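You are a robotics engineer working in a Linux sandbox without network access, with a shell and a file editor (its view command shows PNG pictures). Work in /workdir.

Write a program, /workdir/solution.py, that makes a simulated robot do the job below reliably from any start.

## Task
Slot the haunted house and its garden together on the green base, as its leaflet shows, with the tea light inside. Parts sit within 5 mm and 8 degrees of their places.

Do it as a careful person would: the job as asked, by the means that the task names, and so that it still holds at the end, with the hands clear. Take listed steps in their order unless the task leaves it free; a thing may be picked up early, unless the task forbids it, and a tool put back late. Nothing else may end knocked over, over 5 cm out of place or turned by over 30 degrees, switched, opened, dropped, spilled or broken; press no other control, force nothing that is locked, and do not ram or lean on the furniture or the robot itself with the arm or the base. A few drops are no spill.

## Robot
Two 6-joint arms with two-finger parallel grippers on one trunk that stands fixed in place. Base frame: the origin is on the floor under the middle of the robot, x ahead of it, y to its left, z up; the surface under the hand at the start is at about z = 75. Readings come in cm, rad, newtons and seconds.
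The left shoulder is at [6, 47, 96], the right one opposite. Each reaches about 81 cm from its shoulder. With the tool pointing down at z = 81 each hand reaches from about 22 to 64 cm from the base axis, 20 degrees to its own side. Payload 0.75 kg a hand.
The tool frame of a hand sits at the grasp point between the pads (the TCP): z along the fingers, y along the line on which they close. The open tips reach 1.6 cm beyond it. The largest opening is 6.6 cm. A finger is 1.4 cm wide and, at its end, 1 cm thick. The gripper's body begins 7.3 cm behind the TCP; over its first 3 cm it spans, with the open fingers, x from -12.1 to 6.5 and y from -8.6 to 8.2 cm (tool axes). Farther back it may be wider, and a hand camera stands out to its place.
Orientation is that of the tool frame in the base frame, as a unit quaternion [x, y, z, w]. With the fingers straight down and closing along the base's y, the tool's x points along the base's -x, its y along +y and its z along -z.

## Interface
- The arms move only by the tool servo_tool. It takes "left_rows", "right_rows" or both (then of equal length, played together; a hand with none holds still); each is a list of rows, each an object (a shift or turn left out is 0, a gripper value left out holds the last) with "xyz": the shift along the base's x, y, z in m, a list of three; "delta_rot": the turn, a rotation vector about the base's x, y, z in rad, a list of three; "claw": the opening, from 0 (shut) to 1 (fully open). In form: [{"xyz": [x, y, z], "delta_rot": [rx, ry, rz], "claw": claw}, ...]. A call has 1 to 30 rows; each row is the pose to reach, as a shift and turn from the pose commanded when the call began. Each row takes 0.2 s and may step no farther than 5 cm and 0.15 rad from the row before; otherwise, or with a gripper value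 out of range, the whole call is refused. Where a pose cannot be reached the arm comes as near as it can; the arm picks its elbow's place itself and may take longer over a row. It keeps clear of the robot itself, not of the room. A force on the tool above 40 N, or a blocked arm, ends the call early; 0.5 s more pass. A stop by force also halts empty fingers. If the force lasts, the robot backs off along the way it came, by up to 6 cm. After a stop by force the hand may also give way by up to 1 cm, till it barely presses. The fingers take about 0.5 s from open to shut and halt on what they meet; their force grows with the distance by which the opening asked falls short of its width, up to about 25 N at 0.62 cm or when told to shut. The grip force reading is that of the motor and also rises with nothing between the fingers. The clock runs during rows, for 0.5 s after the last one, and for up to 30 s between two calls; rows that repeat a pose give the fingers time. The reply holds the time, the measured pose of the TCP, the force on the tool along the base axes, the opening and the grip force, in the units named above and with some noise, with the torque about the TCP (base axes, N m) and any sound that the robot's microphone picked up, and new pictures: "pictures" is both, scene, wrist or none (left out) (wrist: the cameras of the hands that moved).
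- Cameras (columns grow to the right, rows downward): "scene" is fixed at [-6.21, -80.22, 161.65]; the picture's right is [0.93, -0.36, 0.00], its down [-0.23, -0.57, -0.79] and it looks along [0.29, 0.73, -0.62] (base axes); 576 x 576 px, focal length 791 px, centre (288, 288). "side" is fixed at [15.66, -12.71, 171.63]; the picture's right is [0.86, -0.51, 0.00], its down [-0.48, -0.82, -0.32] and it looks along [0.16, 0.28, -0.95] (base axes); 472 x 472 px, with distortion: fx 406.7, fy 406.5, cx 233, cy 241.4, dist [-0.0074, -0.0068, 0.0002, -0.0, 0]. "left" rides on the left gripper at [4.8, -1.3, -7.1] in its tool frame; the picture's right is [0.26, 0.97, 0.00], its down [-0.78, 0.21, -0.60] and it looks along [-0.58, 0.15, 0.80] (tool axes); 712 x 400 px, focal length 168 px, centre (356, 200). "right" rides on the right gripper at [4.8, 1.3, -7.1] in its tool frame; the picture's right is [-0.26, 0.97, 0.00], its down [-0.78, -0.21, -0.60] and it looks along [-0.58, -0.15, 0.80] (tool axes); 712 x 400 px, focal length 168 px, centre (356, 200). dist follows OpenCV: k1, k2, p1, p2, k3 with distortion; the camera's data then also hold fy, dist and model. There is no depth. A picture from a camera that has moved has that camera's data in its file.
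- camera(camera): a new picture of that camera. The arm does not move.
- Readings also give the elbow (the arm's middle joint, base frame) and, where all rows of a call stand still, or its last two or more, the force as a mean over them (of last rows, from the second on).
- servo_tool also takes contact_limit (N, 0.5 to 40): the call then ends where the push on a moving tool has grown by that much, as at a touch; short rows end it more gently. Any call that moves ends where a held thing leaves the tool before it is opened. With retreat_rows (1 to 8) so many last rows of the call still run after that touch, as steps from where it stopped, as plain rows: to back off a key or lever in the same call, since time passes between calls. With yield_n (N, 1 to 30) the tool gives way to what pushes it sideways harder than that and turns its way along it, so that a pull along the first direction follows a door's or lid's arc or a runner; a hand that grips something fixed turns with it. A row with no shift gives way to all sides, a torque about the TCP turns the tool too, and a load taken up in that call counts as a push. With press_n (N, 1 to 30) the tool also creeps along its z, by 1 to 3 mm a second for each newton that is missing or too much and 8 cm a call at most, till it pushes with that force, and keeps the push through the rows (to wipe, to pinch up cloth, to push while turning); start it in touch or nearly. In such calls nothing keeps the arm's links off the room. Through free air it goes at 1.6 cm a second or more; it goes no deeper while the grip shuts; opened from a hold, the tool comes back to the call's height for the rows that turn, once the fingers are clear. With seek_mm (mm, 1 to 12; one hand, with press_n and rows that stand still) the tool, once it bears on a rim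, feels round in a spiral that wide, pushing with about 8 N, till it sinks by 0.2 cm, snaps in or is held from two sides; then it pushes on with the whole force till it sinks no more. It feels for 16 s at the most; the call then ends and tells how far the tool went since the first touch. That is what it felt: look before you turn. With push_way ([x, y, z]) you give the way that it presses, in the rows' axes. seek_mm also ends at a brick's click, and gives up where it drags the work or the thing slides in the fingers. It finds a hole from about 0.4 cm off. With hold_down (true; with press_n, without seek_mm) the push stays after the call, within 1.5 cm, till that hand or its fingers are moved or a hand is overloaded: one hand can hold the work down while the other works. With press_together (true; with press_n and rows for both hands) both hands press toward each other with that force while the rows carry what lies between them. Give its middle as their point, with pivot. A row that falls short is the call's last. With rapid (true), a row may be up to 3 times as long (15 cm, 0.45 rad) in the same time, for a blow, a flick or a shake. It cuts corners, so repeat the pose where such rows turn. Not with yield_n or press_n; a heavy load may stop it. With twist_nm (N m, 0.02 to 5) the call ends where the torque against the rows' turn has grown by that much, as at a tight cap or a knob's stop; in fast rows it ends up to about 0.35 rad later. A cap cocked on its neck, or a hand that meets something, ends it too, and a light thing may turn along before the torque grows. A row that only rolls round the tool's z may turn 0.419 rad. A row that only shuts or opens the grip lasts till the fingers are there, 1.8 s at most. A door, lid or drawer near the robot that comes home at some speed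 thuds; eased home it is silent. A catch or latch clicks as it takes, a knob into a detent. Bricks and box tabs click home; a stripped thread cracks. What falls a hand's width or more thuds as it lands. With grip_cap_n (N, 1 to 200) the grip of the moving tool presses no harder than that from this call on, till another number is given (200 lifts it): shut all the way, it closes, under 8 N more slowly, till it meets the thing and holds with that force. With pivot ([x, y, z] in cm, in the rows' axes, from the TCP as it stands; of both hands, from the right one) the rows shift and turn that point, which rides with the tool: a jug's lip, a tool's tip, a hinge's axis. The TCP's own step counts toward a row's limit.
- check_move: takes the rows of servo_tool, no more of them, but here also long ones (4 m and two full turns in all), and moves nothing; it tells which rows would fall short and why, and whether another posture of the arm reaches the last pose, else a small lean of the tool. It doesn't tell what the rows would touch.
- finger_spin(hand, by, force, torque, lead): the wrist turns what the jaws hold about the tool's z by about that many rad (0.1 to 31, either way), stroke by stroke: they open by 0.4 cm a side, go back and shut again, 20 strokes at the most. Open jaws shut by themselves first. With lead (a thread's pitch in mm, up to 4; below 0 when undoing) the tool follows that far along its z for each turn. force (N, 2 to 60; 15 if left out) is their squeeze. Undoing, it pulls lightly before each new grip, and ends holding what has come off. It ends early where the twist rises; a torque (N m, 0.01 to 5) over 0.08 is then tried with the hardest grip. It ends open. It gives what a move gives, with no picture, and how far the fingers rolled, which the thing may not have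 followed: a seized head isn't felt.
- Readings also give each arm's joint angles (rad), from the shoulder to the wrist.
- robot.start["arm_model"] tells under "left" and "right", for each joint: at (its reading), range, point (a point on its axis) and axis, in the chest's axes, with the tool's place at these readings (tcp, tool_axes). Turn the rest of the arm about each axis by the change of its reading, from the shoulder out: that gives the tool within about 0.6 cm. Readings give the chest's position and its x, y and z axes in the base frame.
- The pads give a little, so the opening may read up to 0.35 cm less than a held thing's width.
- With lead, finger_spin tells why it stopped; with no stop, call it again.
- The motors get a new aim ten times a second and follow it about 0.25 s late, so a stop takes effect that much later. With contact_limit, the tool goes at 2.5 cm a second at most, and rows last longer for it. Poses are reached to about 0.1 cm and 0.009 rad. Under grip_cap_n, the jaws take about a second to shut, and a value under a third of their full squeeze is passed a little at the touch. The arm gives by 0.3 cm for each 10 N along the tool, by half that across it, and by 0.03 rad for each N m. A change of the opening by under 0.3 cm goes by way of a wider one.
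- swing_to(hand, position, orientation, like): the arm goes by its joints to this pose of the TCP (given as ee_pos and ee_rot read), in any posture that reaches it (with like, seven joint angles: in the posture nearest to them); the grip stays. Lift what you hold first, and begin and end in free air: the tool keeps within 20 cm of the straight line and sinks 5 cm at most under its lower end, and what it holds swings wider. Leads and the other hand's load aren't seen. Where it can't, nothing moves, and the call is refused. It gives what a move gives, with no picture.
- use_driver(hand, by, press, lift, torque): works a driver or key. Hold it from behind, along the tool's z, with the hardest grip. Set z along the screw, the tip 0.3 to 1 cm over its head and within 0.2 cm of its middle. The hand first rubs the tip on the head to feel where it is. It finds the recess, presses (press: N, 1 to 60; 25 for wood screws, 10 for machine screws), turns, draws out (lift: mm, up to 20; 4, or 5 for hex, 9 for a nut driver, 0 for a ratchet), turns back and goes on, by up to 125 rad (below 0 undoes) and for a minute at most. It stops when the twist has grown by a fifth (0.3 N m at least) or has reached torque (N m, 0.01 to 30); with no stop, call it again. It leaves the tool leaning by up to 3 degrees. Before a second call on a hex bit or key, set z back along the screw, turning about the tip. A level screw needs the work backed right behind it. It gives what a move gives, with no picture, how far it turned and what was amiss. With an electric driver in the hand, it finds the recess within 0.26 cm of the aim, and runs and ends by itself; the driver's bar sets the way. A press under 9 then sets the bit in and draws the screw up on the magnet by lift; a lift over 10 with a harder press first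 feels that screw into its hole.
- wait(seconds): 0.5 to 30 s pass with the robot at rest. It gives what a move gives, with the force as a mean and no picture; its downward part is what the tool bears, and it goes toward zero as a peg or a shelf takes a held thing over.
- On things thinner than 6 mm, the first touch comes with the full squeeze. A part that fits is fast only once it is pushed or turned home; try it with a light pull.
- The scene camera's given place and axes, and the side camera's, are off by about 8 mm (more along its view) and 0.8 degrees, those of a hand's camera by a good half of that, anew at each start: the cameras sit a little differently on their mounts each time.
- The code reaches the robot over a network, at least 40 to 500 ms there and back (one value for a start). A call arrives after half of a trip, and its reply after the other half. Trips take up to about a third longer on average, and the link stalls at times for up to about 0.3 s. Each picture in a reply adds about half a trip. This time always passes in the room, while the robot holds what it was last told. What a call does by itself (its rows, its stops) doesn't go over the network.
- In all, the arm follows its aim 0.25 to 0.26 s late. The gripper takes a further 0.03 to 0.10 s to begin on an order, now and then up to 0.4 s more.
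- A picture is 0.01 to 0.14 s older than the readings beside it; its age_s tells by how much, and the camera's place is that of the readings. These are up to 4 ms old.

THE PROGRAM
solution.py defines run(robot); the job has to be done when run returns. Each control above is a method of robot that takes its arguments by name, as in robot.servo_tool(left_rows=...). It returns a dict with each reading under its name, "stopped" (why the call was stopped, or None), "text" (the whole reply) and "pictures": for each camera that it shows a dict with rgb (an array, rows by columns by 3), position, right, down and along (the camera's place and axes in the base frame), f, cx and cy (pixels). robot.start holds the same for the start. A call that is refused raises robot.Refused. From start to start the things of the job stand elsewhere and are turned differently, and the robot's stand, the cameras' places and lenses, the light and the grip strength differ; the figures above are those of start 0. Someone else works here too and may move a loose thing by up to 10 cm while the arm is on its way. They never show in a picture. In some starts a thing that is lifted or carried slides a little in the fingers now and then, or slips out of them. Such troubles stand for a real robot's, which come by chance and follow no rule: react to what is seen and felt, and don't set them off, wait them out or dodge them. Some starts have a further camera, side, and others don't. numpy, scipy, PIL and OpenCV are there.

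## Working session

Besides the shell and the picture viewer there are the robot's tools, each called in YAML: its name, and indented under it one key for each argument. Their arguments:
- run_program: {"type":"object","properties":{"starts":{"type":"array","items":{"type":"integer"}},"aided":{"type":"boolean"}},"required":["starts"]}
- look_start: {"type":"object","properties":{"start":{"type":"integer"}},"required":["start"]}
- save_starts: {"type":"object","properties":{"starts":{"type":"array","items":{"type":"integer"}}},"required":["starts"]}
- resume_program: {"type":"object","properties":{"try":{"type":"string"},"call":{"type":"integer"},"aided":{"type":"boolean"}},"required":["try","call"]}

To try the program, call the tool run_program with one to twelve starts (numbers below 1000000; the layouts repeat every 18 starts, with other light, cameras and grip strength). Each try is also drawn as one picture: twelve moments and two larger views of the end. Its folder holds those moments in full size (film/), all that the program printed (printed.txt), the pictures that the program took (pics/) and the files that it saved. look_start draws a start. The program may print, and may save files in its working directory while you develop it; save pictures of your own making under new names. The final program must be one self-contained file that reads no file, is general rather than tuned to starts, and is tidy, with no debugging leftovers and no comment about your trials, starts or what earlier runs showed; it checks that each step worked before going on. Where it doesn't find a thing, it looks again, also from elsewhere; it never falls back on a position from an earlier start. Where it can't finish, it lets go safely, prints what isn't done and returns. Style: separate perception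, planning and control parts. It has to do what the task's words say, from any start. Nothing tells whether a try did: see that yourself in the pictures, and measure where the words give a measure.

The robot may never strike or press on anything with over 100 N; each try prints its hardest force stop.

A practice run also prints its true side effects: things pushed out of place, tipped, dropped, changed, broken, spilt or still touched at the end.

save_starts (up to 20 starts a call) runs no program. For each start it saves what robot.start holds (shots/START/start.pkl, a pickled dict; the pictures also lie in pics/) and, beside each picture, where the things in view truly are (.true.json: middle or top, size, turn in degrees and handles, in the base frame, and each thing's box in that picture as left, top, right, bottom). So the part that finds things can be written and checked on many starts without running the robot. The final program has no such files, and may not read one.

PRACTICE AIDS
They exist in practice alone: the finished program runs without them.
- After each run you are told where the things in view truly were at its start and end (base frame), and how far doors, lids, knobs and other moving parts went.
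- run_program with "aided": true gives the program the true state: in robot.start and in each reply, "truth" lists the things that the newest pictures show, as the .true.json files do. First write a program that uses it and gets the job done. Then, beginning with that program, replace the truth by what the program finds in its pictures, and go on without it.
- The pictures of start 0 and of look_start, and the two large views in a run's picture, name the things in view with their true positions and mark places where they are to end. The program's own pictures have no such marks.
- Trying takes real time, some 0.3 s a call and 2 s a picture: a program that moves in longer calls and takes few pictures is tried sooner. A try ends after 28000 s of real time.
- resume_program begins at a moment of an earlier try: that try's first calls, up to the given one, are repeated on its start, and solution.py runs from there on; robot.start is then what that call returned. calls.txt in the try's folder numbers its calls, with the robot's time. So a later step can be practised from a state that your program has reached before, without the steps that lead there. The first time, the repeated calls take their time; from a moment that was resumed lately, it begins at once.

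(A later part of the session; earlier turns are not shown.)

View /workdir/dev/m0.png

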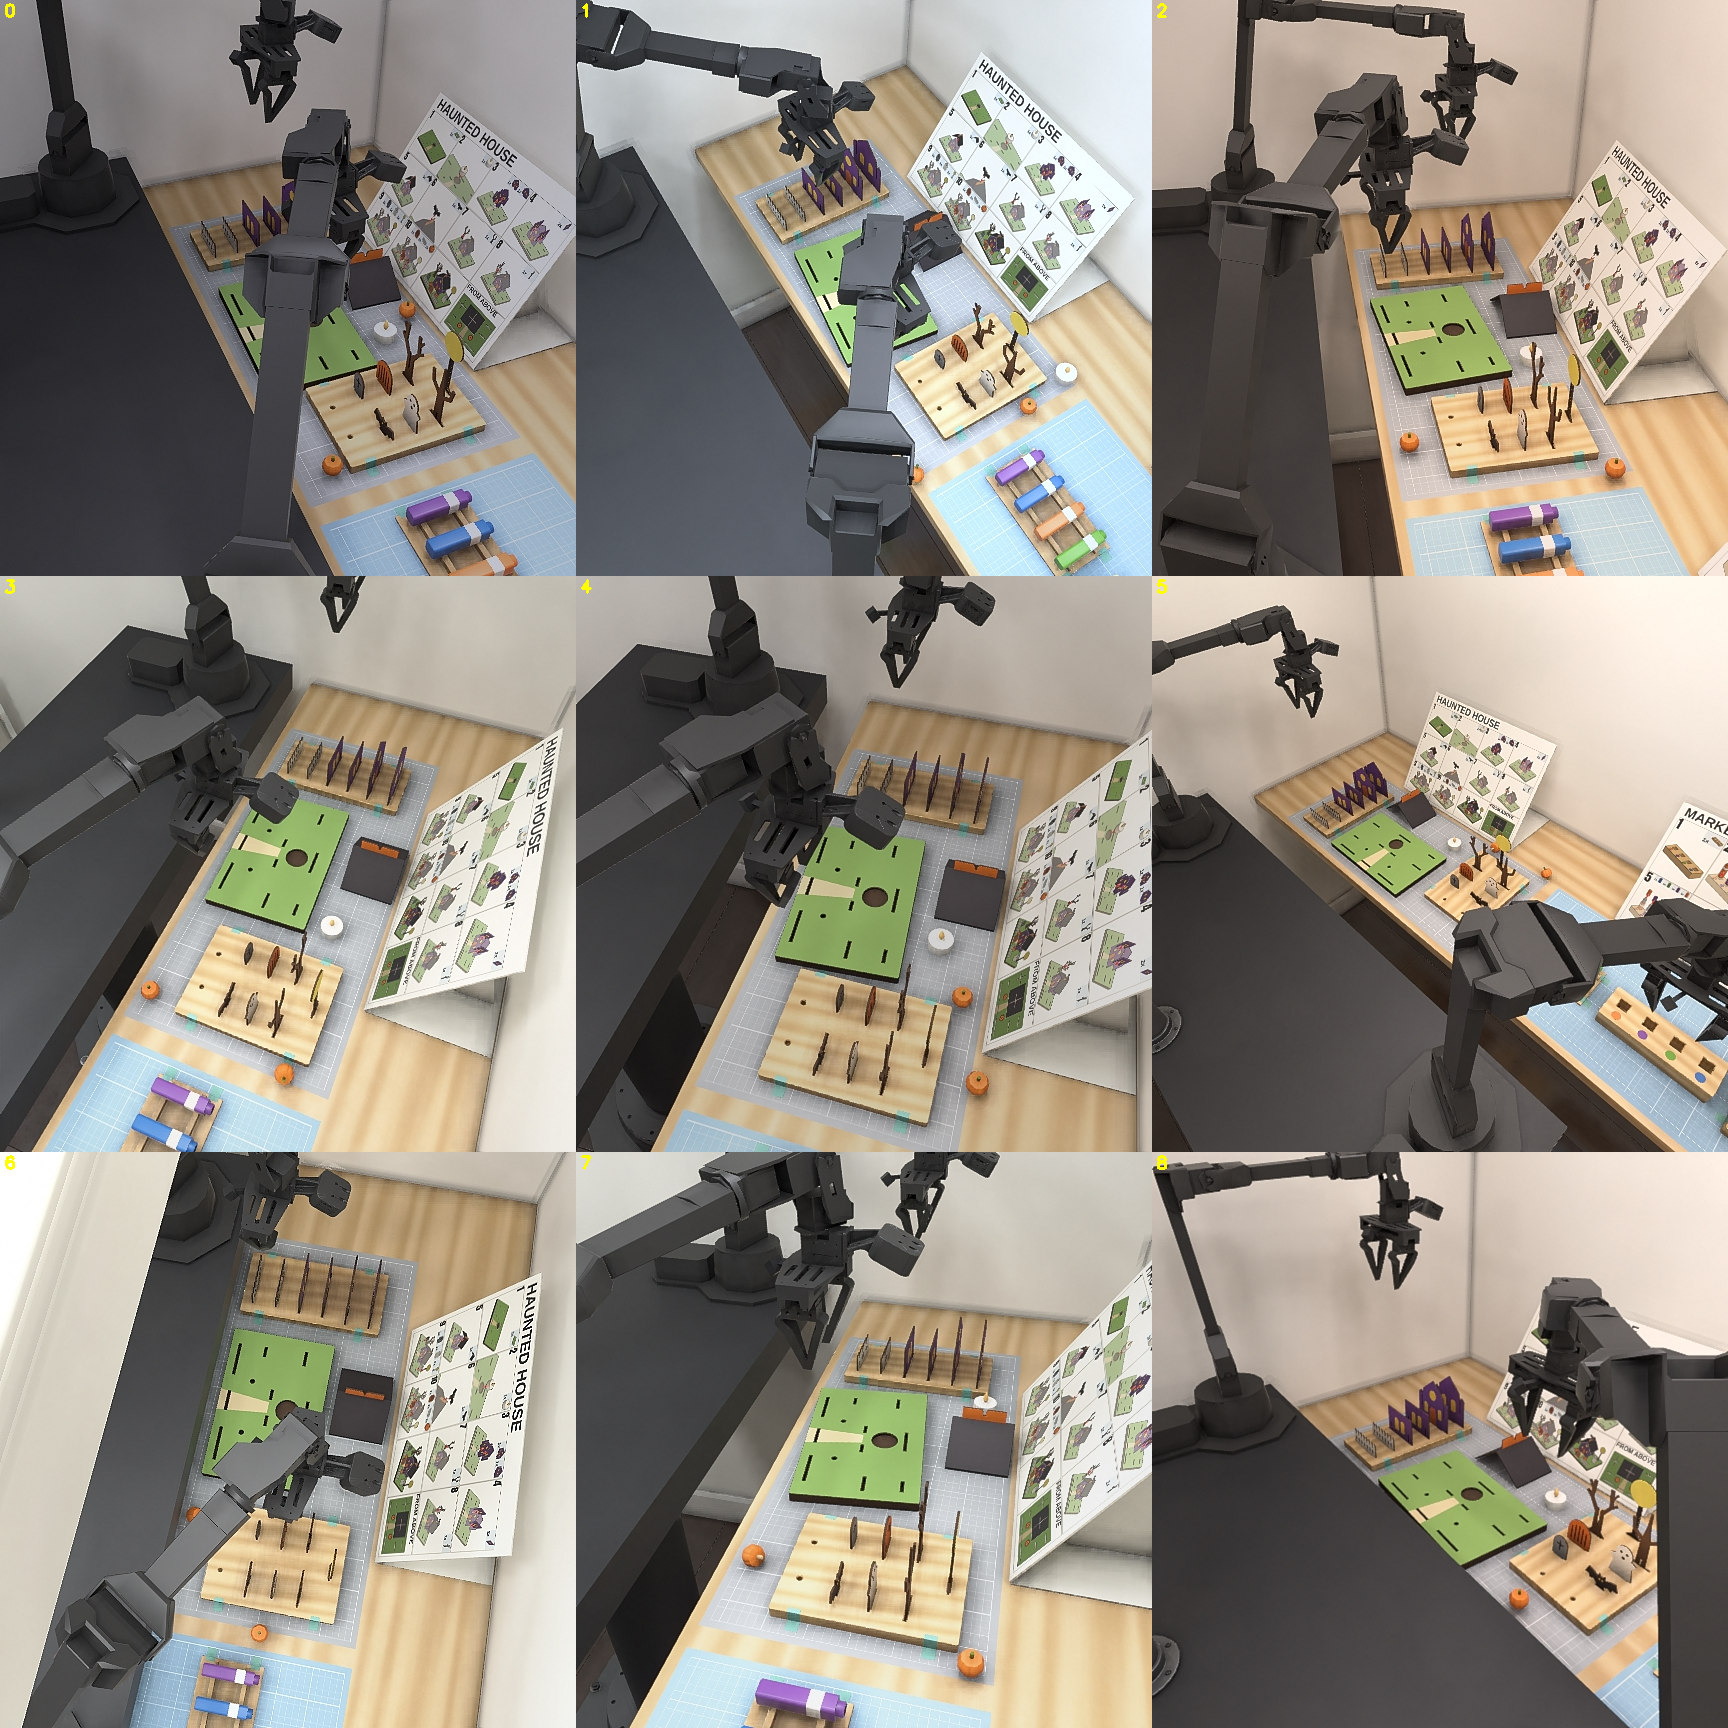

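View /workdir/dev/m1.png

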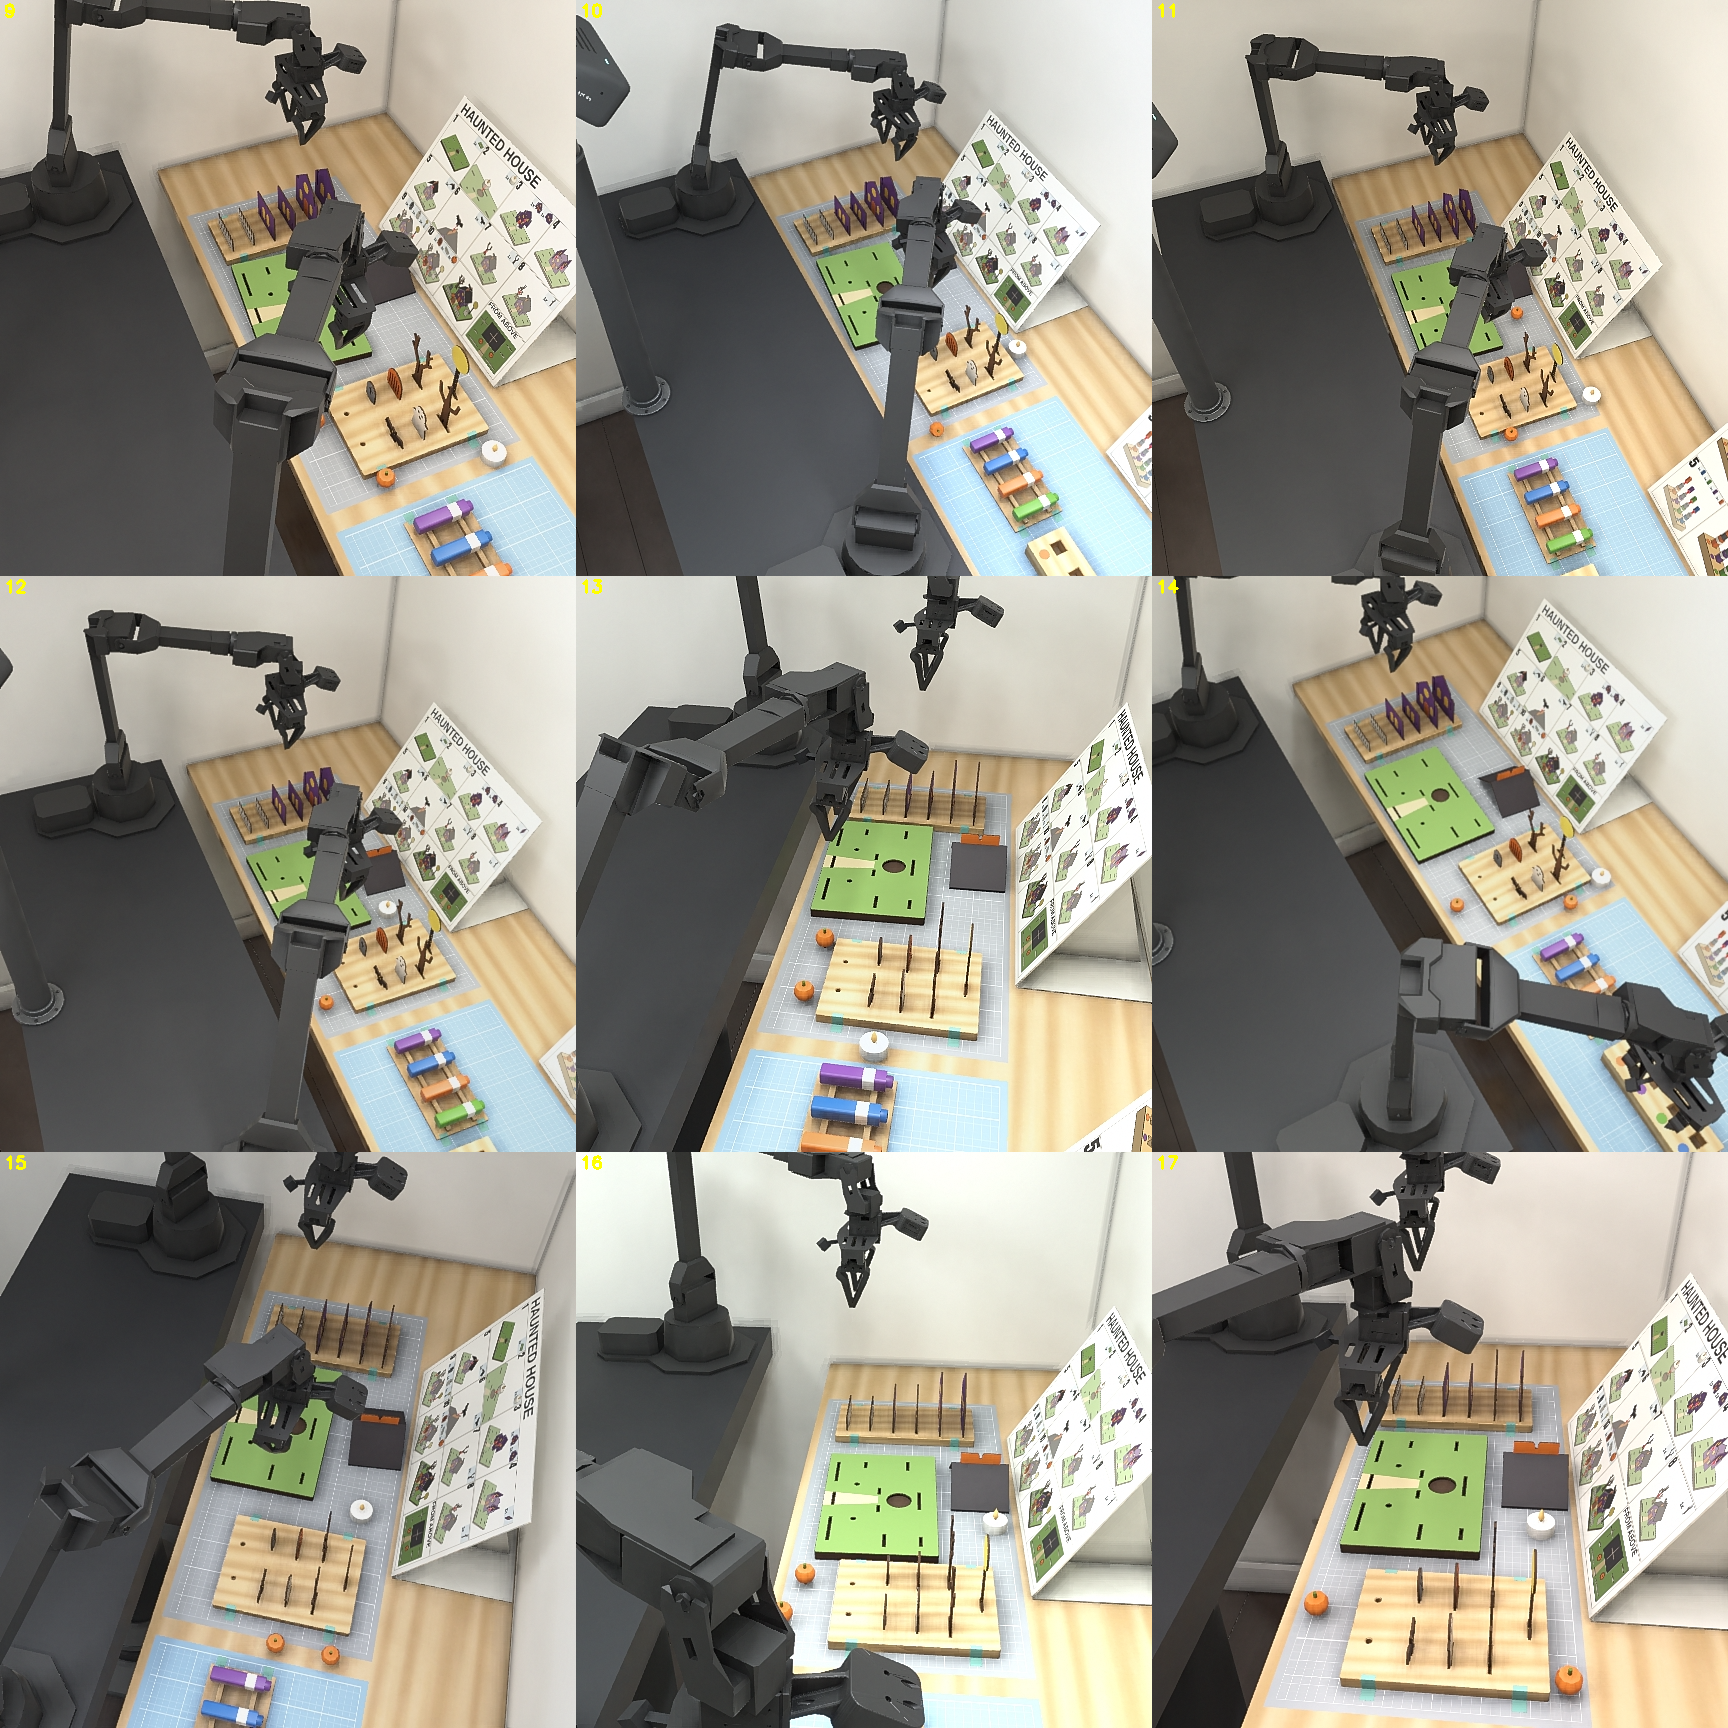

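```bash
cd /workdir; python3 -c "
import json,glob,pickle
import numpy as np
np.set_printoptions(precision=2,suppress=True,linewidth=200)
for i in range(18):
    T={}
    for f in glob.glob(f'shots/{i}/pics/*.true.json'):
        for t in json.load(open(f))['things']:
            T[(t['name'],tuple(t['centre']))]=t
    s=pickle.load(open(f'shots/{i}/start.pkl','rb'))
    print(i,[ (t['name'][:8],t['centre'],t['yaw'],t['tilt']) for k,t in sorted(T.items()) if t['name'] in('slotted lawn base','wooden pumpkin','rear house wall','plywood moon')], set(k[0] for k in T)-set('door house wall,forked tree,garden gate,picket fence,plywood bat,plywood ghost,plywood gravestone,plywood moon,rear house wall,short house wall,slotted lawn base,tall tree,wooden pumpkin'.split(',')))
    print('     L',s['left_ee_pos'],s['left_ee_rot'],'R',s['right_ee_pos'],s['right_ee_rot'],s['chest position'], list(s['pictures']), 'arm_model' in s)
    print('     ',[(c,p['position'],round(p['f']),p['rgb'].shape[:2],p.get('dist')) for c,p in s['pictures'].items()])
"
```

```text
0 [('plywood ', [48.4, -14.0, 81.5], -90.0, 0), ('rear hou', [47.5, 34.5, 81.2], -90.0, 0), ('slotted ', [32.9, 8.3, 75.7], -92.0, 0), ('wooden p', [26.4, -21.0, 76.8], 132.0, 0), ('wooden p', [51.8, 4.3, 76.8], -88.0, 0)] set()
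     L [33.88, 24.34, 107.71] [0.001, 1.0, 0.006, -0.008] R [35.05, -0.12, 96.05] [-0.004, 1.0, -0.01, -0.008] [0.04, -0.04, 96.03] ['scene', 'right', 'left', 'side'] False
      [('scene', array([ -6.21, -80.22, 161.65]), 791, (576, 576), None), ('right', array([ 30.54,   1.28, 103.13]), 168, (400, 712), None), ('left', array([ 29.22,  23.15, 114.85]), 168, (400, 712), None), ('side', array([ 15.66, -12.71, 171.63]), 407, (472, 472), array([-0.01, -0.01,  0.  , -0.  ,  0.  ]))]
1 [('plywood ', [58.4, -14.0, 81.5], -90.0, 0), ('rear hou', [57.5, 34.5, 81.2], -90.0, 0), ('slotted ', [42.5, 10.5, 75.7], -97.0, 0), ('wooden p', [31.2, -24.6, 76.3], 67.0, 48), ('wooden p', [54.1, -24.5, 76.8], -38.0, 0)] set()
     L [39.59, 23.64, 98.9] [0.002, 1.0, 0.006, -0.01] R [33.62, -10.75, 102.76] [-0.002, 1.0, -0.008, -0.007] [0.05, 0.04, 95.94] ['scene', 'right', 'left', 'side'] False
      [('scene', array([  2.09, -56.3 , 193.03]), 749, (576, 576), None), ('right', array([ 28.79,  -9.51, 109.97]), 168, (400, 712), None), ('left', array([ 34.94,  22.28, 106.09]), 168, (400, 712), None), ('side', array([ 66.59,  18.26, 212.94]), 624, (472, 472), array([-0.01, -0.01,  0.  , -0.  ,  0.  ]))]
2 [('plywood ', [53.4, -14.0, 81.5], -90.0, 0), ('rear hou', [52.5, 34.5, 81.2], -90.0, 0), ('slotted ', [37.9, 10.9, 75.7], -84.0, 0), ('wooden p', [29.0, -15.8, 76.8], 98.0, 0), ('wooden p', [56.2, -25.8, 76.8], -94.0, 0)] set()
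     L [45.1, 35.83, 102.13] [0.002, 1.0, 0.002, -0.012] R [28.52, -3.48, 104.3] [-0.002, 1.0, -0.009, -0.005] [-0.02, -0.08, 95.9] ['scene', 'right', 'left', 'side'] False
      [('scene', array([ 16.31, -98.81, 155.21]), 791, (576, 576), None), ('right', array([ 23.81,  -2.31, 111.49]), 168, (400, 712), None), ('left', array([ 40.61,  34.31, 109.21]), 168, (400, 712), None), ('side', array([  2.85,  -5.36, 212.06]), 606, (472, 472), array([-0.01, -0.01,  0.  , -0.  ,  0.  ]))]
3 [('plywood ', [48.4, -9.0, 81.5], -90.0, 0), ('rear hou', [47.5, 39.5, 81.2], -90.0, 0), ('slotted ', [32.7, 16.2, 75.7], -88.0, 0), ('wooden p', [24.1, -15.5, 76.8], -108.0, 0), ('wooden p', [47.6, -19.3, 76.3], 131.0, 48)] set()
     L [33.52, 41.49, 108.93] [0.001, 1.0, 0.003, -0.01] R [28.55, 2.94, 96.04] [-0.005, 1.0, -0.011, -0.005] [0.04, 0.03, 96.02] ['scene', 'right', 'left', 'side'] False
      [('scene', array([ 55.67, -39.21, 157.74]), 555, (576, 576), None), ('right', array([ 23.66,   4.19, 103.06]), 168, (400, 712), None), ('left', array([ 28.89,  40.24, 116.06]), 168, (400, 712), None), ('side', array([ -3.38,   4.67, 210.36]), 637, (472, 472), array([-0.01, -0.01,  0.  , -0.  ,  0.  ]))]
4 [('plywood ', [53.4, -9.0, 81.5], -90.0, 0), ('rear hou', [52.5, 39.5, 81.2], -90.0, 0), ('slotted ', [37.5, 14.0, 75.7], -86.0, 0), ('wooden p', [56.4, 0.5, 76.8], 57.0, 0), ('wooden p', [60.2, -10.7, 76.8], -122.0, 0)] set()
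     L [37.44, 40.39, 100.33] [0.001, 1.0, 0.003, -0.011] R [35.1, -2.4, 98.59] [-0.004, 1.0, -0.01, -0.006] [-0.01, 0.01, 96.03] ['scene', 'right', 'left', 'side'] False
      [('scene', array([ 53.67, -44.58, 152.17]), 628, (576, 576), None), ('right', array([ 30.36,  -0.91, 105.83]), 168, (400, 712), None), ('left', array([ 32.71,  39.15, 107.44]), 168, (400, 712), None), ('side', array([ -4.62,  39.85, 204.34]), 621, (472, 472), array([-0.01, -0.01,  0.  , -0.  ,  0.  ]))]
5 [('plywood ', [58.4, -14.0, 81.5], -90.0, 0), ('rear hou', [57.5, 34.5, 81.2], -90.0, 0), ('slotted ', [42.6, 12.0, 75.7], -90.0, 0), ('wooden p', [63.6, -8.0, 76.3], -96.0, 104), ('wooden p', [65.3, -23.5, 76.4], -99.0, 47)] set()
     L [41.49, 37.29, 108.93] [0.0, 1.0, 0.002, -0.009] R [38.2, -63.46, 95.41] [0.003, 1.0, 0.005, -0.012] [0.03, 0.03, 96.07] ['scene', 'right', 'left', 'side'] False
      [('scene', array([-11.07, -61.6 , 163.05]), 461, (576, 576), None), ('right', array([ 33.68, -62.17, 102.7 ]), 168, (400, 712), None), ('left', array([ 36.82,  35.94, 115.95]), 168, (400, 712), None), ('side', array([ 13.95,   4.12, 187.94]), 525, (472, 472), array([-0.01, -0.01,  0.  , -0.  ,  0.  ]))]
6 [('plywood ', [43.4, -9.0, 81.5], -90.0, 0), ('rear hou', [42.5, 39.5, 81.2], -90.0, 0), ('slotted ', [28.4, 16.5, 75.7], -90.0, 0), ('wooden p', [19.9, -4.2, 76.3], 129.0, 48), ('wooden p', [34.2, -20.6, 76.8], 35.0, 0)] set()
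     L [24.61, 37.61, 99.03] [0.001, 1.0, 0.004, -0.008] R [35.05, -0.15, 95.99] [-0.004, 1.0, -0.01, -0.006] [0.12, 0.08, 96.05] ['scene', 'right', 'left', 'side'] False
      [('scene', array([ 40.35, -27.45, 204.22]), 791, (576, 576), None), ('right', array([ 30.3 ,   1.26, 103.2 ]), 168, (400, 712), None), ('left', array([ 19.88,  36.19, 106.17]), 168, (400, 712), None), ('side', array([ -4.55,  21.8 , 171.51]), 454, (472, 472), array([-0.01, -0.01,  0.  , -0.  ,  0.  ]))]
7 [('plywood ', [53.4, -14.0, 81.5], -90.0, 0), ('rear hou', [52.5, 34.5, 81.2], -90.0, 0), ('slotted ', [37.3, 11.3, 75.7], -84.0, 0), ('wooden p', [29.4, -14.9, 76.4], -94.0, 116), ('wooden p', [56.9, -24.1, 76.8], 4.0, 0)] set()
     L [39.98, 38.66, 99.3] [0.001, 1.0, 0.002, -0.01] R [35.08, -2.39, 100.1] [-0.005, 1.0, -0.009, -0.007] [0.02, -0.03, 95.95] ['scene', 'right', 'left', 'side'] False
      [('scene', array([ 55.73, -65.94, 136.64]), 646, (576, 576), None), ('right', array([ 30.59,  -1.08, 107.31]), 168, (400, 712), None), ('left', array([ 35.32,  37.5 , 106.5 ]), 168, (400, 712), None), ('side', array([ 16.55, -20.44, 175.08]), 445, (472, 472), array([-0.01, -0.01,  0.  , -0.  ,  0.  ]))]
8 [('plywood ', [48.4, -14.0, 81.5], -90.0, 0), ('rear hou', [47.5, 34.5, 81.2], -90.0, 0), ('slotted ', [31.6, 10.4, 75.7], -93.0, 0), ('wooden p', [24.5, -12.8, 76.8], 52.0, 0), ('wooden p', [56.2, -15.9, 76.3], -75.0, 48)] set()
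     L [38.07, 41.57, 107.56] [-0.001, 1.0, 0.003, -0.009] R [34.77, -4.84, 96.09] [-0.004, 1.0, -0.009, -0.007] [-0.03, -0.01, 95.94] ['scene', 'right', 'left', 'side'] False
      [('scene', array([-15.12, -49.98, 137.01]), 546, (576, 576), None), ('right', array([ 30.07,  -3.83, 103.16]), 168, (400, 712), None), ('left', array([ 33.54,  40.2 , 114.92]), 168, (400, 712), None), ('side', array([ -61.12, -224.09,  197.1 ]), 637, (472, 472), array([-0.01, -0.01,  0.  , -0.  ,  0.  ]))]
9 [('plywood ', [53.4, -14.0, 81.5], -90.0, 0), ('rear hou', [52.5, 34.5, 81.2], -90.0, 0), ('slotted ', [37.6, 12.9, 75.7], -95.0, 0), ('wooden p', [30.9, -10.6, 76.8], -56.0, 0), ('wooden p', [36.5, -23.7, 76.8], -168.0, 0)] set()
     L [45.93, 33.05, 99.57] [0.001, 1.0, 0.004, -0.009] R [34.18, -8.18, 96.01] [-0.003, 1.0, -0.01, -0.007] [-0.06, -0.04, 96.01] ['scene', 'right', 'left', 'side'] False
      [('scene', array([  2.36, -73.19, 181.87]), 791, (576, 576), None), ('right', array([ 29.38,  -6.7 , 103.51]), 168, (400, 712), None), ('left', array([ 40.98,  31.66, 106.68]), 168, (400, 712), None), ('side', array([ 11.05,  26.26, 175.45]), 422, (472, 472), array([-0.01, -0.01,  0.  , -0.  ,  0.  ]))]
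10 [('plywood ', [48.4, -14.0, 81.5], -90.0, 0), ('rear hou', [47.5, 34.5, 81.2], -90.0, 0), ('slotted ', [32.2, 11.8, 75.7], -95.0, 0), ('wooden p', [24.9, -16.0, 76.8], 86.0, 0), ('wooden p', [28.1, -25.5, 76.3], 158.0, 48)] set()
     L [45.56, 30.96, 99.03] [0.001, 1.0, 0.003, -0.01] R [34.94, -2.64, 96.01] [-0.003, 1.0, -0.01, -0.006] [-0.1, 0.13, 95.95] ['scene', 'right', 'left', 'side'] False
      [('scene', array([-20.02, -93.42, 207.71]), 791, (576, 576), None), ('right', array([ 30.41,  -1.03, 103.18]), 168, (400, 712), None), ('left', array([ 41.02,  29.58, 106.13]), 168, (400, 712), None), ('side', array([  4.5 ,  -6.12, 172.95]), 406, (472, 472), array([-0.01, -0.01,  0.  , -0.  ,  0.  ]))]
11 [('plywood ', [48.4, -14.0, 81.5], -90.0, 0), ('rear hou', [47.5, 34.5, 81.2], -90.0, 0), ('slotted ', [33.2, 10.8, 75.7], -92.0, 0), ('wooden p', [34.7, -23.6, 76.8], 166.0, 0), ('wooden p', [47.9, 3.9, 76.8], 13.0, 0)] set()
     L [38.42, 33.13, 103.79] [0.0, 1.0, 0.002, -0.009] R [34.2, -8.45, 101.04] [-0.003, 1.0, -0.009, -0.007] [0.05, 0.07, 95.95] ['scene', 'right', 'left', 'side'] False
      [('scene', array([ -5.63, -88.64, 219.58]), 791, (576, 576), None), ('right', array([ 29.39,  -7.03, 108.28]), 168, (400, 712), None), ('left', array([ 33.53,  31.87, 110.82]), 168, (400, 712), None), ('side', array([ -1.13,  -5.23, 211.17]), 614, (472, 472), array([-0.01, -0.01,  0.  , -0.  ,  0.  ]))]
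12 [('plywood ', [53.4, -9.0, 81.5], -90.0, 0), ('rear hou', [52.5, 39.5, 81.2], -90.0, 0), ('slotted ', [37.1, 15.4, 75.7], -89.0, 0), ('wooden p', [29.0, -3.6, 76.8], 111.0, 0), ('wooden p', [29.1, -13.7, 76.8], 129.0, 0)] set()
     L [39.16, 35.45, 102.66] [0.0, 1.0, 0.004, -0.01] R [35.01, -1.61, 95.92] [-0.004, 1.0, -0.009, -0.006] [0.01, -0.06, 96.04] ['scene', 'right', 'left', 'side'] False
      [('scene', array([ -9.82, -90.42, 201.41]), 791, (576, 576), None), ('right', array([ 30.49,  -0.5 , 103.24]), 168, (400, 712), None), ('left', array([ 34.61,  34.24, 109.76]), 168, (400, 712), None), ('side', array([  6.17,  -4.8 , 205.02]), 581, (472, 472), array([-0.01, -0.01,  0.  , -0.  ,  0.  ]))]
13 [('plywood ', [48.4, -9.0, 81.5], -90.0, 0), ('rear hou', [47.5, 39.5, 81.2], -90.0, 0), ('slotted ', [31.8, 18.9, 75.7], -88.0, 0), ('wooden p', [26.5, -13.3, 76.8], -136.0, 0), ('wooden p', [27.1, -1.8, 76.8], 121.0, 0)] set()
     L [37.36, 40.14, 102.37] [-0.001, 1.0, 0.0, -0.009] R [28.6, 1.42, 95.94] [-0.004, 1.0, -0.011, -0.005] [0.0, -0.05, 96.03] ['scene', 'right', 'left', 'side'] False
      [('scene', array([ 47.15, -90.06, 152.94]), 791, (576, 576), None), ('right', array([ 23.61,   3.03, 103.19]), 168, (400, 712), None), ('left', array([ 32.49,  38.67, 109.48]), 168, (400, 712), None), ('side', array([ 15.3 , -18.13, 170.87]), 444, (472, 472), array([-0.01, -0.01,  0.  , -0.  ,  0.  ]))]
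14 [('plywood ', [58.4, -14.0, 81.5], -90.0, 0), ('rear hou', [57.5, 34.5, 81.2], -90.0, 0), ('slotted ', [41.3, 11.5, 75.7], -91.0, 0), ('wooden p', [33.6, -14.9, 76.8], 108.0, 0), ('wooden p', [53.3, -24.8, 76.8], -154.0, 0)] set()
     L [41.94, 29.91, 101.33] [0.002, 1.0, 0.006, -0.009] R [36.64, -66.12, 95.02] [0.001, 1.0, 0.006, -0.011] [-0.02, -0.01, 95.99] ['scene', 'right', 'left', 'side'] False
      [('scene', array([ -6.21, -82.04, 201.68]), 757, (576, 576), None), ('right', array([ 32.2 , -64.88, 102.35]), 168, (400, 712), None), ('left', array([ 37.24,  28.64, 108.48]), 168, (400, 712), None), ('side', array([ -9.09, -16.44, 220.59]), 637, (472, 472), array([-0.01, -0.01,  0.  , -0.  ,  0.  ]))]
15 [('plywood ', [48.4, -14.0, 81.5], -90.0, 0), ('rear hou', [47.5, 34.5, 81.2], -90.0, 0), ('slotted ', [31.5, 13.3, 75.7], -90.0, 0), ('wooden p', [39.8, -25.9, 76.8], 125.0, 0), ('wooden p', [48.2, -26.0, 76.8], 152.0, 0)] set()
     L [34.47, 31.04, 106.61] [0.001, 1.0, 0.004, -0.008] R [35.01, -0.74, 96.14] [-0.004, 1.0, -0.011, -0.006] [-0.04, 0.01, 95.98] ['scene', 'right', 'left', 'side'] False
      [('scene', array([ 49.08, -61.6 , 192.66]), 791, (576, 576), None), ('right', array([ 30.25,   0.59, 103.31]), 168, (400, 712), None), ('left', array([ 29.67,  29.56, 113.83]), 168, (400, 712), None), ('side', array([ -5.31, -24.06, 206.66]), 590, (472, 472), array([-0.01, -0.01,  0.  , -0.  ,  0.  ]))]
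16 [('plywood ', [58.4, -14.0, 81.5], -90.0, 0), ('rear hou', [57.5, 34.5, 81.2], -90.0, 0), ('slotted ', [43.7, 9.0, 75.7], -89.0, 0), ('wooden p', [32.4, -17.7, 76.8], -64.0, 0), ('wooden p', [34.3, -9.9, 76.8], -151.0, 0)] set()
     L [38.04, 32.04, 102.57] [0.002, 1.0, 0.004, -0.009] R [38.0, -63.87, 102.06] [0.002, 1.0, 0.006, -0.012] [0.02, -0.02, 95.88] ['scene', 'right', 'left', 'side'] False
      [('scene', array([ 48.61, -94.16, 149.28]), 791, (576, 576), None), ('right', array([ 33.48, -62.8 , 109.35]), 168, (400, 712), None), ('left', array([ 33.48,  30.67, 109.73]), 168, (400, 712), None), ('side', array([  8.17, -10.79, 188.44]), 502, (472, 472), array([-0.01, -0.01,  0.  , -0.  ,  0.  ]))]
17 [('plywood ', [53.4, -14.0, 81.5], -90.0, 0), ('rear hou', [52.5, 34.5, 81.2], -90.0, 0), ('slotted ', [38.4, 11.5, 75.7], -90.0, 0), ('wooden p', [29.1, -12.5, 76.8], -85.0, 0), ('wooden p', [57.3, -20.6, 76.8], -59.0, 0)] set()
     L [36.66, 30.42, 104.07] [0.002, 1.0, 0.005, -0.009] R [34.86, -2.32, 96.05] [-0.003, 1.0, -0.009, -0.006] [-0.07, -0.02, 95.95] ['scene', 'right', 'left', 'side'] False
      [('scene', array([ 49.  , -66.28, 135.11]), 687, (576, 576), None), ('right', array([ 30.24,  -1.1 , 103.19]), 168, (400, 712), None), ('left', array([ 32.05,  29.03, 111.25]), 168, (400, 712), None), ('side', array([ 17.79, -14.14, 176.11]), 430, (472, 472), array([-0.01, -0.01,  0.  , -0.  ,  0.  ]))]
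```

look_start:
  start: 17

```text
time_s: 0.0
left_ee_pos: [36.66, 30.42, 104.07]
left_ee_rot: [0.002, 1.0, 0.005, -0.009]
left_wrist_force: [-0.5, -0.2, 0.2]
left_wrist_torque: [0.02, 0.0, 0.01]
left_finger_gap: 6.61
left_gripper_force: 0.1
left_joint angles: [0.496, -0.021, 0.0, 1.66, 0.0, 1.524, 0.494]
left_elbow: [10.55, 44.23, 126.2]
right_ee_pos: [34.86, -2.32, 96.05]
right_ee_rot: [-0.003, 1.0, -0.009, -0.006]
right_wrist_force: [0.2, 0.8, 0.6]
right_wrist_torque: [-0.01, 0.0, 0.04]
right_finger_gap: 6.6
right_gripper_force: 0.0
right_joint angles: [0.995, 0.695, 0.0, 0.85, 0.002, 1.621, 0.986]
right_elbow: [18.95, -27.27, 115.4]
chest position: [-0.07, -0.02, 95.95]
chest axes: [[1.0, 0.0, 0.0], [0.0, 1.0, 0.0], [0.0, 0.0, 1.0]]
pictures: runs/002_start17/pics/000_scene.png, runs/002_start17/pics/000_right.png, runs/002_start17/pics/000_left.png, runs/002_start17/pics/000_side.png
```

```bash
cd /workdir; python3 -c "
import cv2
a=cv2.imread('shots/17/pics/000_scene.png');cv2.imwrite('dev/a.png',cv2.resize(a[150:576,100:576],None,fx=3,fy=3,interpolation=cv2.INTER_CUBIC))
a=cv2.imread('shots/8/pics/000_scene.png');cv2.imwrite('dev/b.png',cv2.resize(a[180:520,180:576],None,fx=4,fy=4,interpolation=cv2.INTER_CUBIC))
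"
```

```text
(no output)
```

View /workdir/dev/a.png

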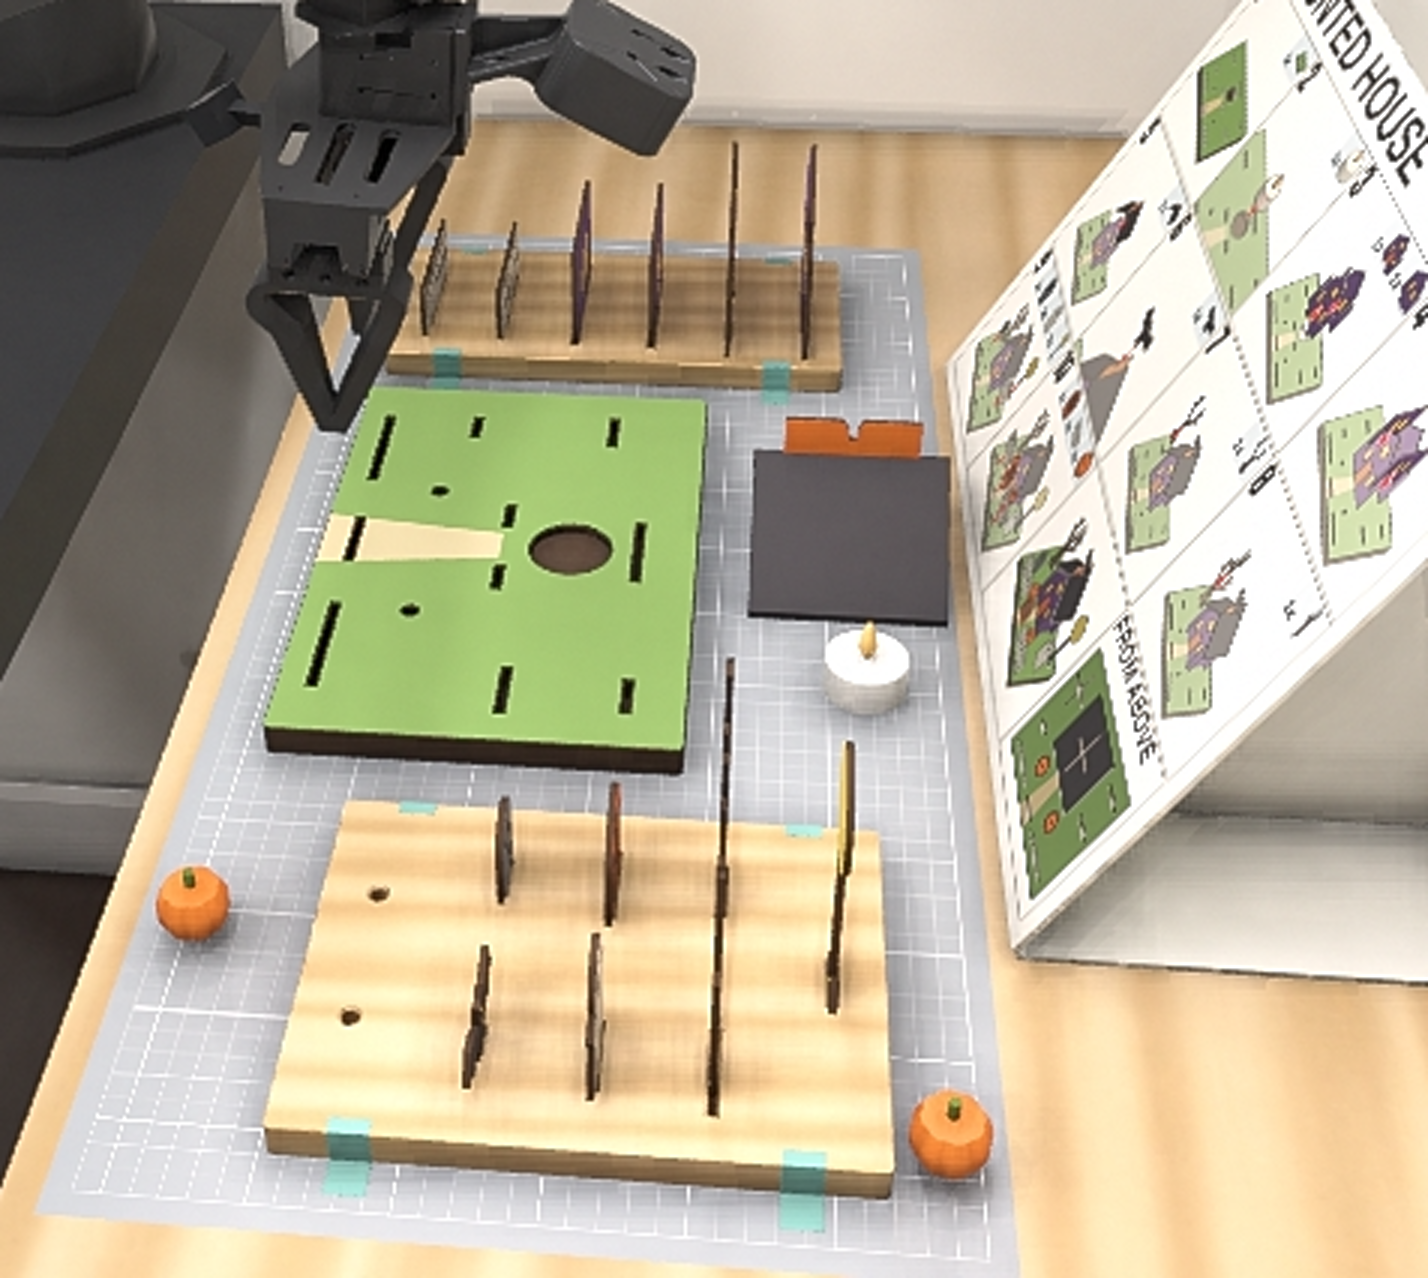

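View /workdir/dev/b.png

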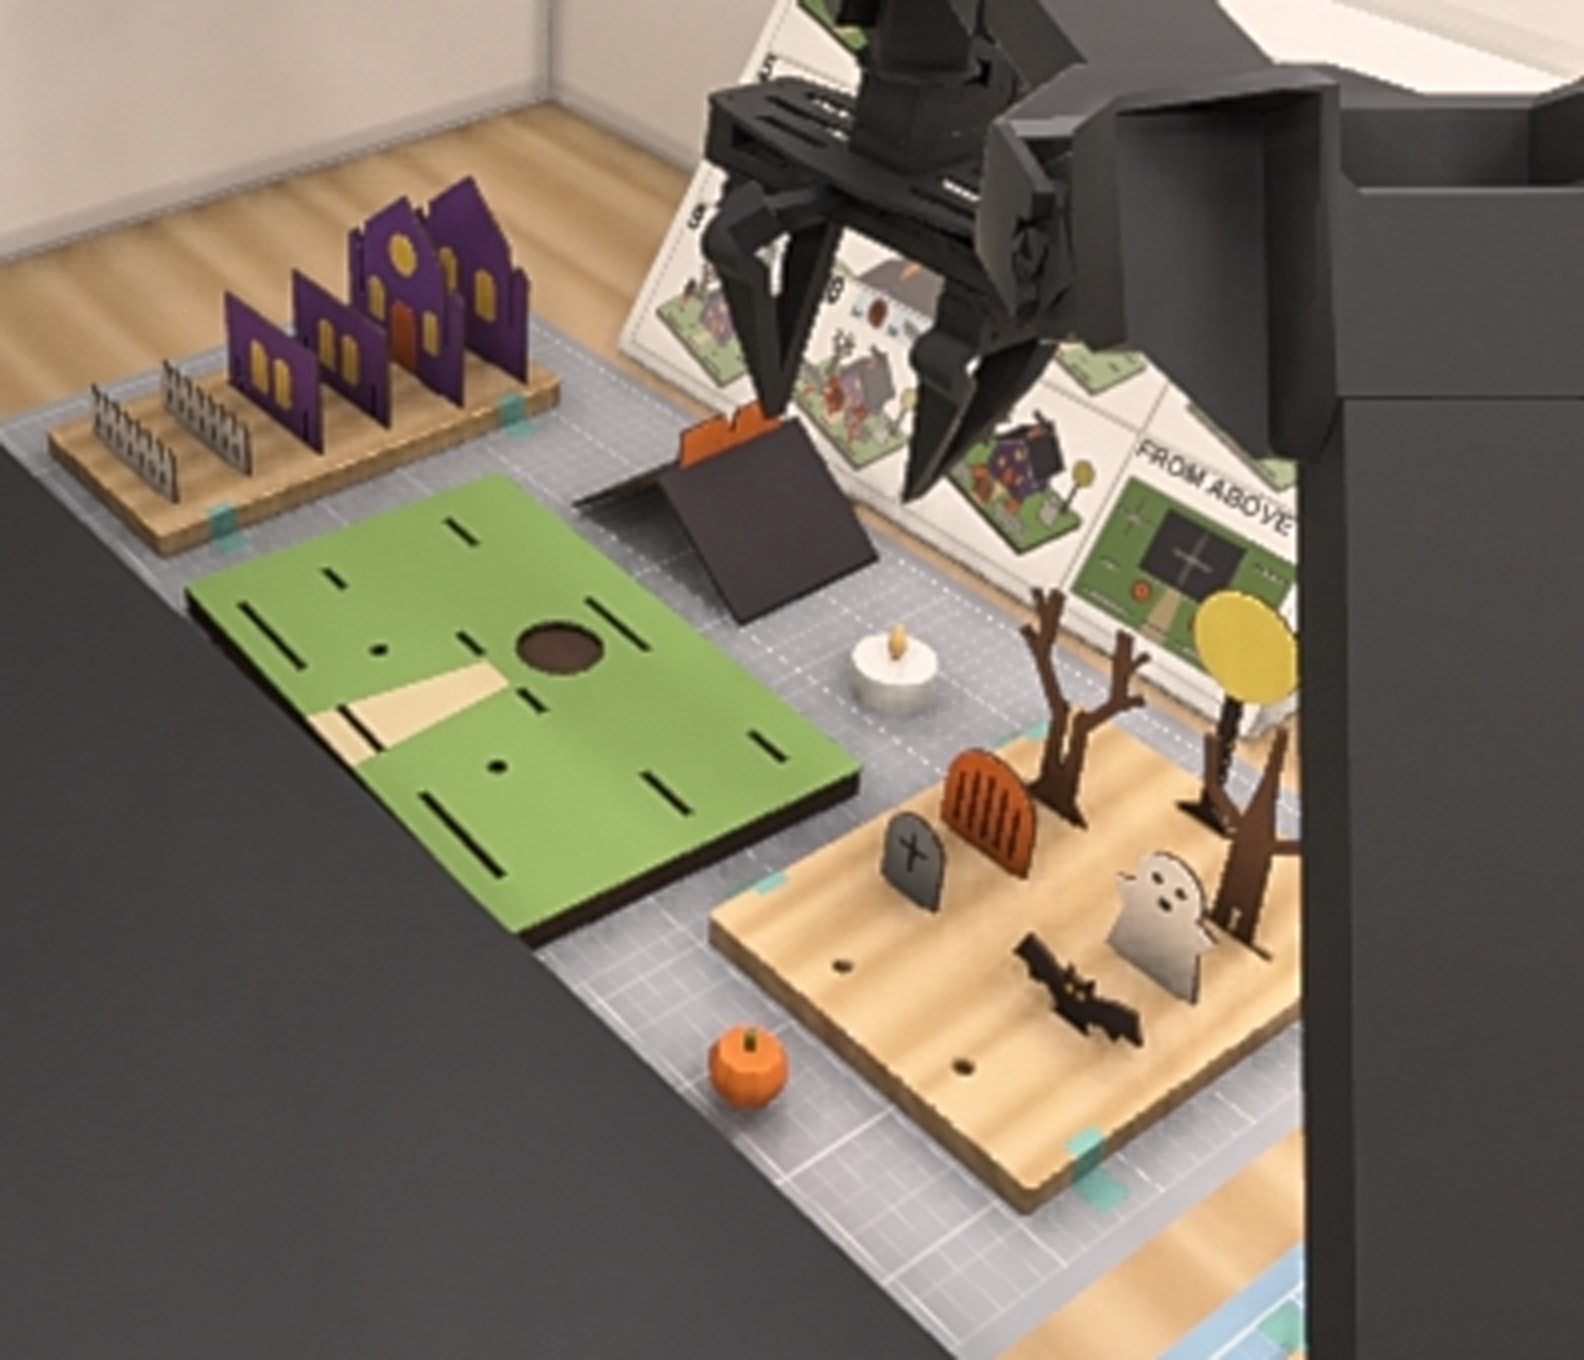

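View /workdir/runs/002_start17/pics/000_scene.png

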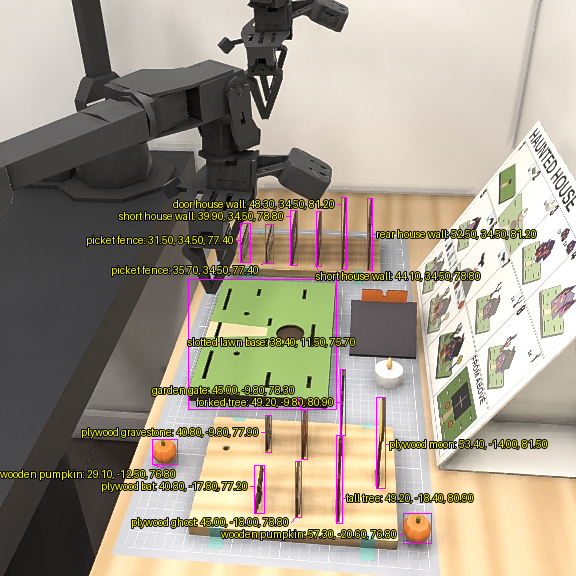

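```bash
cd /workdir; cat > dev/geo.py <<'E'
import numpy as np, json, pickle, cv2
np.set_printoptions(precision=2,suppress=True,linewidth=200)
def ray(c,u,v):
    d=np.array(c['along'])+np.array(c['right'])*(u-c['cx'])/c['f']+np.array(c['down'])*(v-c['cy'])/c['f']
    return np.array(c['position']),d/np.linalg.norm(d)
def onz(c,u,v,z):
    o,d=ray(c,u,v); return o+d*(z-o[2])/d[2]
def tri(rays):
    A=np.zeros((3,3));b=np.zeros(3)
    for o,d in rays:
        M=np.eye(3)-np.outer(d,d);A+=M;b+=M@o
    return np.linalg.solve(A,b)
E
python3 -c "
import sys;sys.path.insert(0,'dev')
from geo import *
c=json.load(open('shots/17/pics/000_scene.json'));c2=json.load(open('shots/2/pics/000_scene.json'))
print(onz(c,437.3,466.7,75),onz(c,416.7,271.7,75))
print(tri([ray(c,538,121),ray(c2,1615-1152,141)]))
print('roof',[onz(c,100+u/3,150+v/3,75) for u,v in[(749,617),(948,625)]], 'tea',onz(c,100+868/3,150+660/3,76.6))
"

```

```text
[ 60.16 -12.42  75.  ] [59.81 28.02 75.  ]
[74.64 31.57 99.62]
roof [array([49.75,  5.92, 75.  ]), array([58.67,  6.3 , 75.  ])] tea [54.89  1.67 76.6 ]
```

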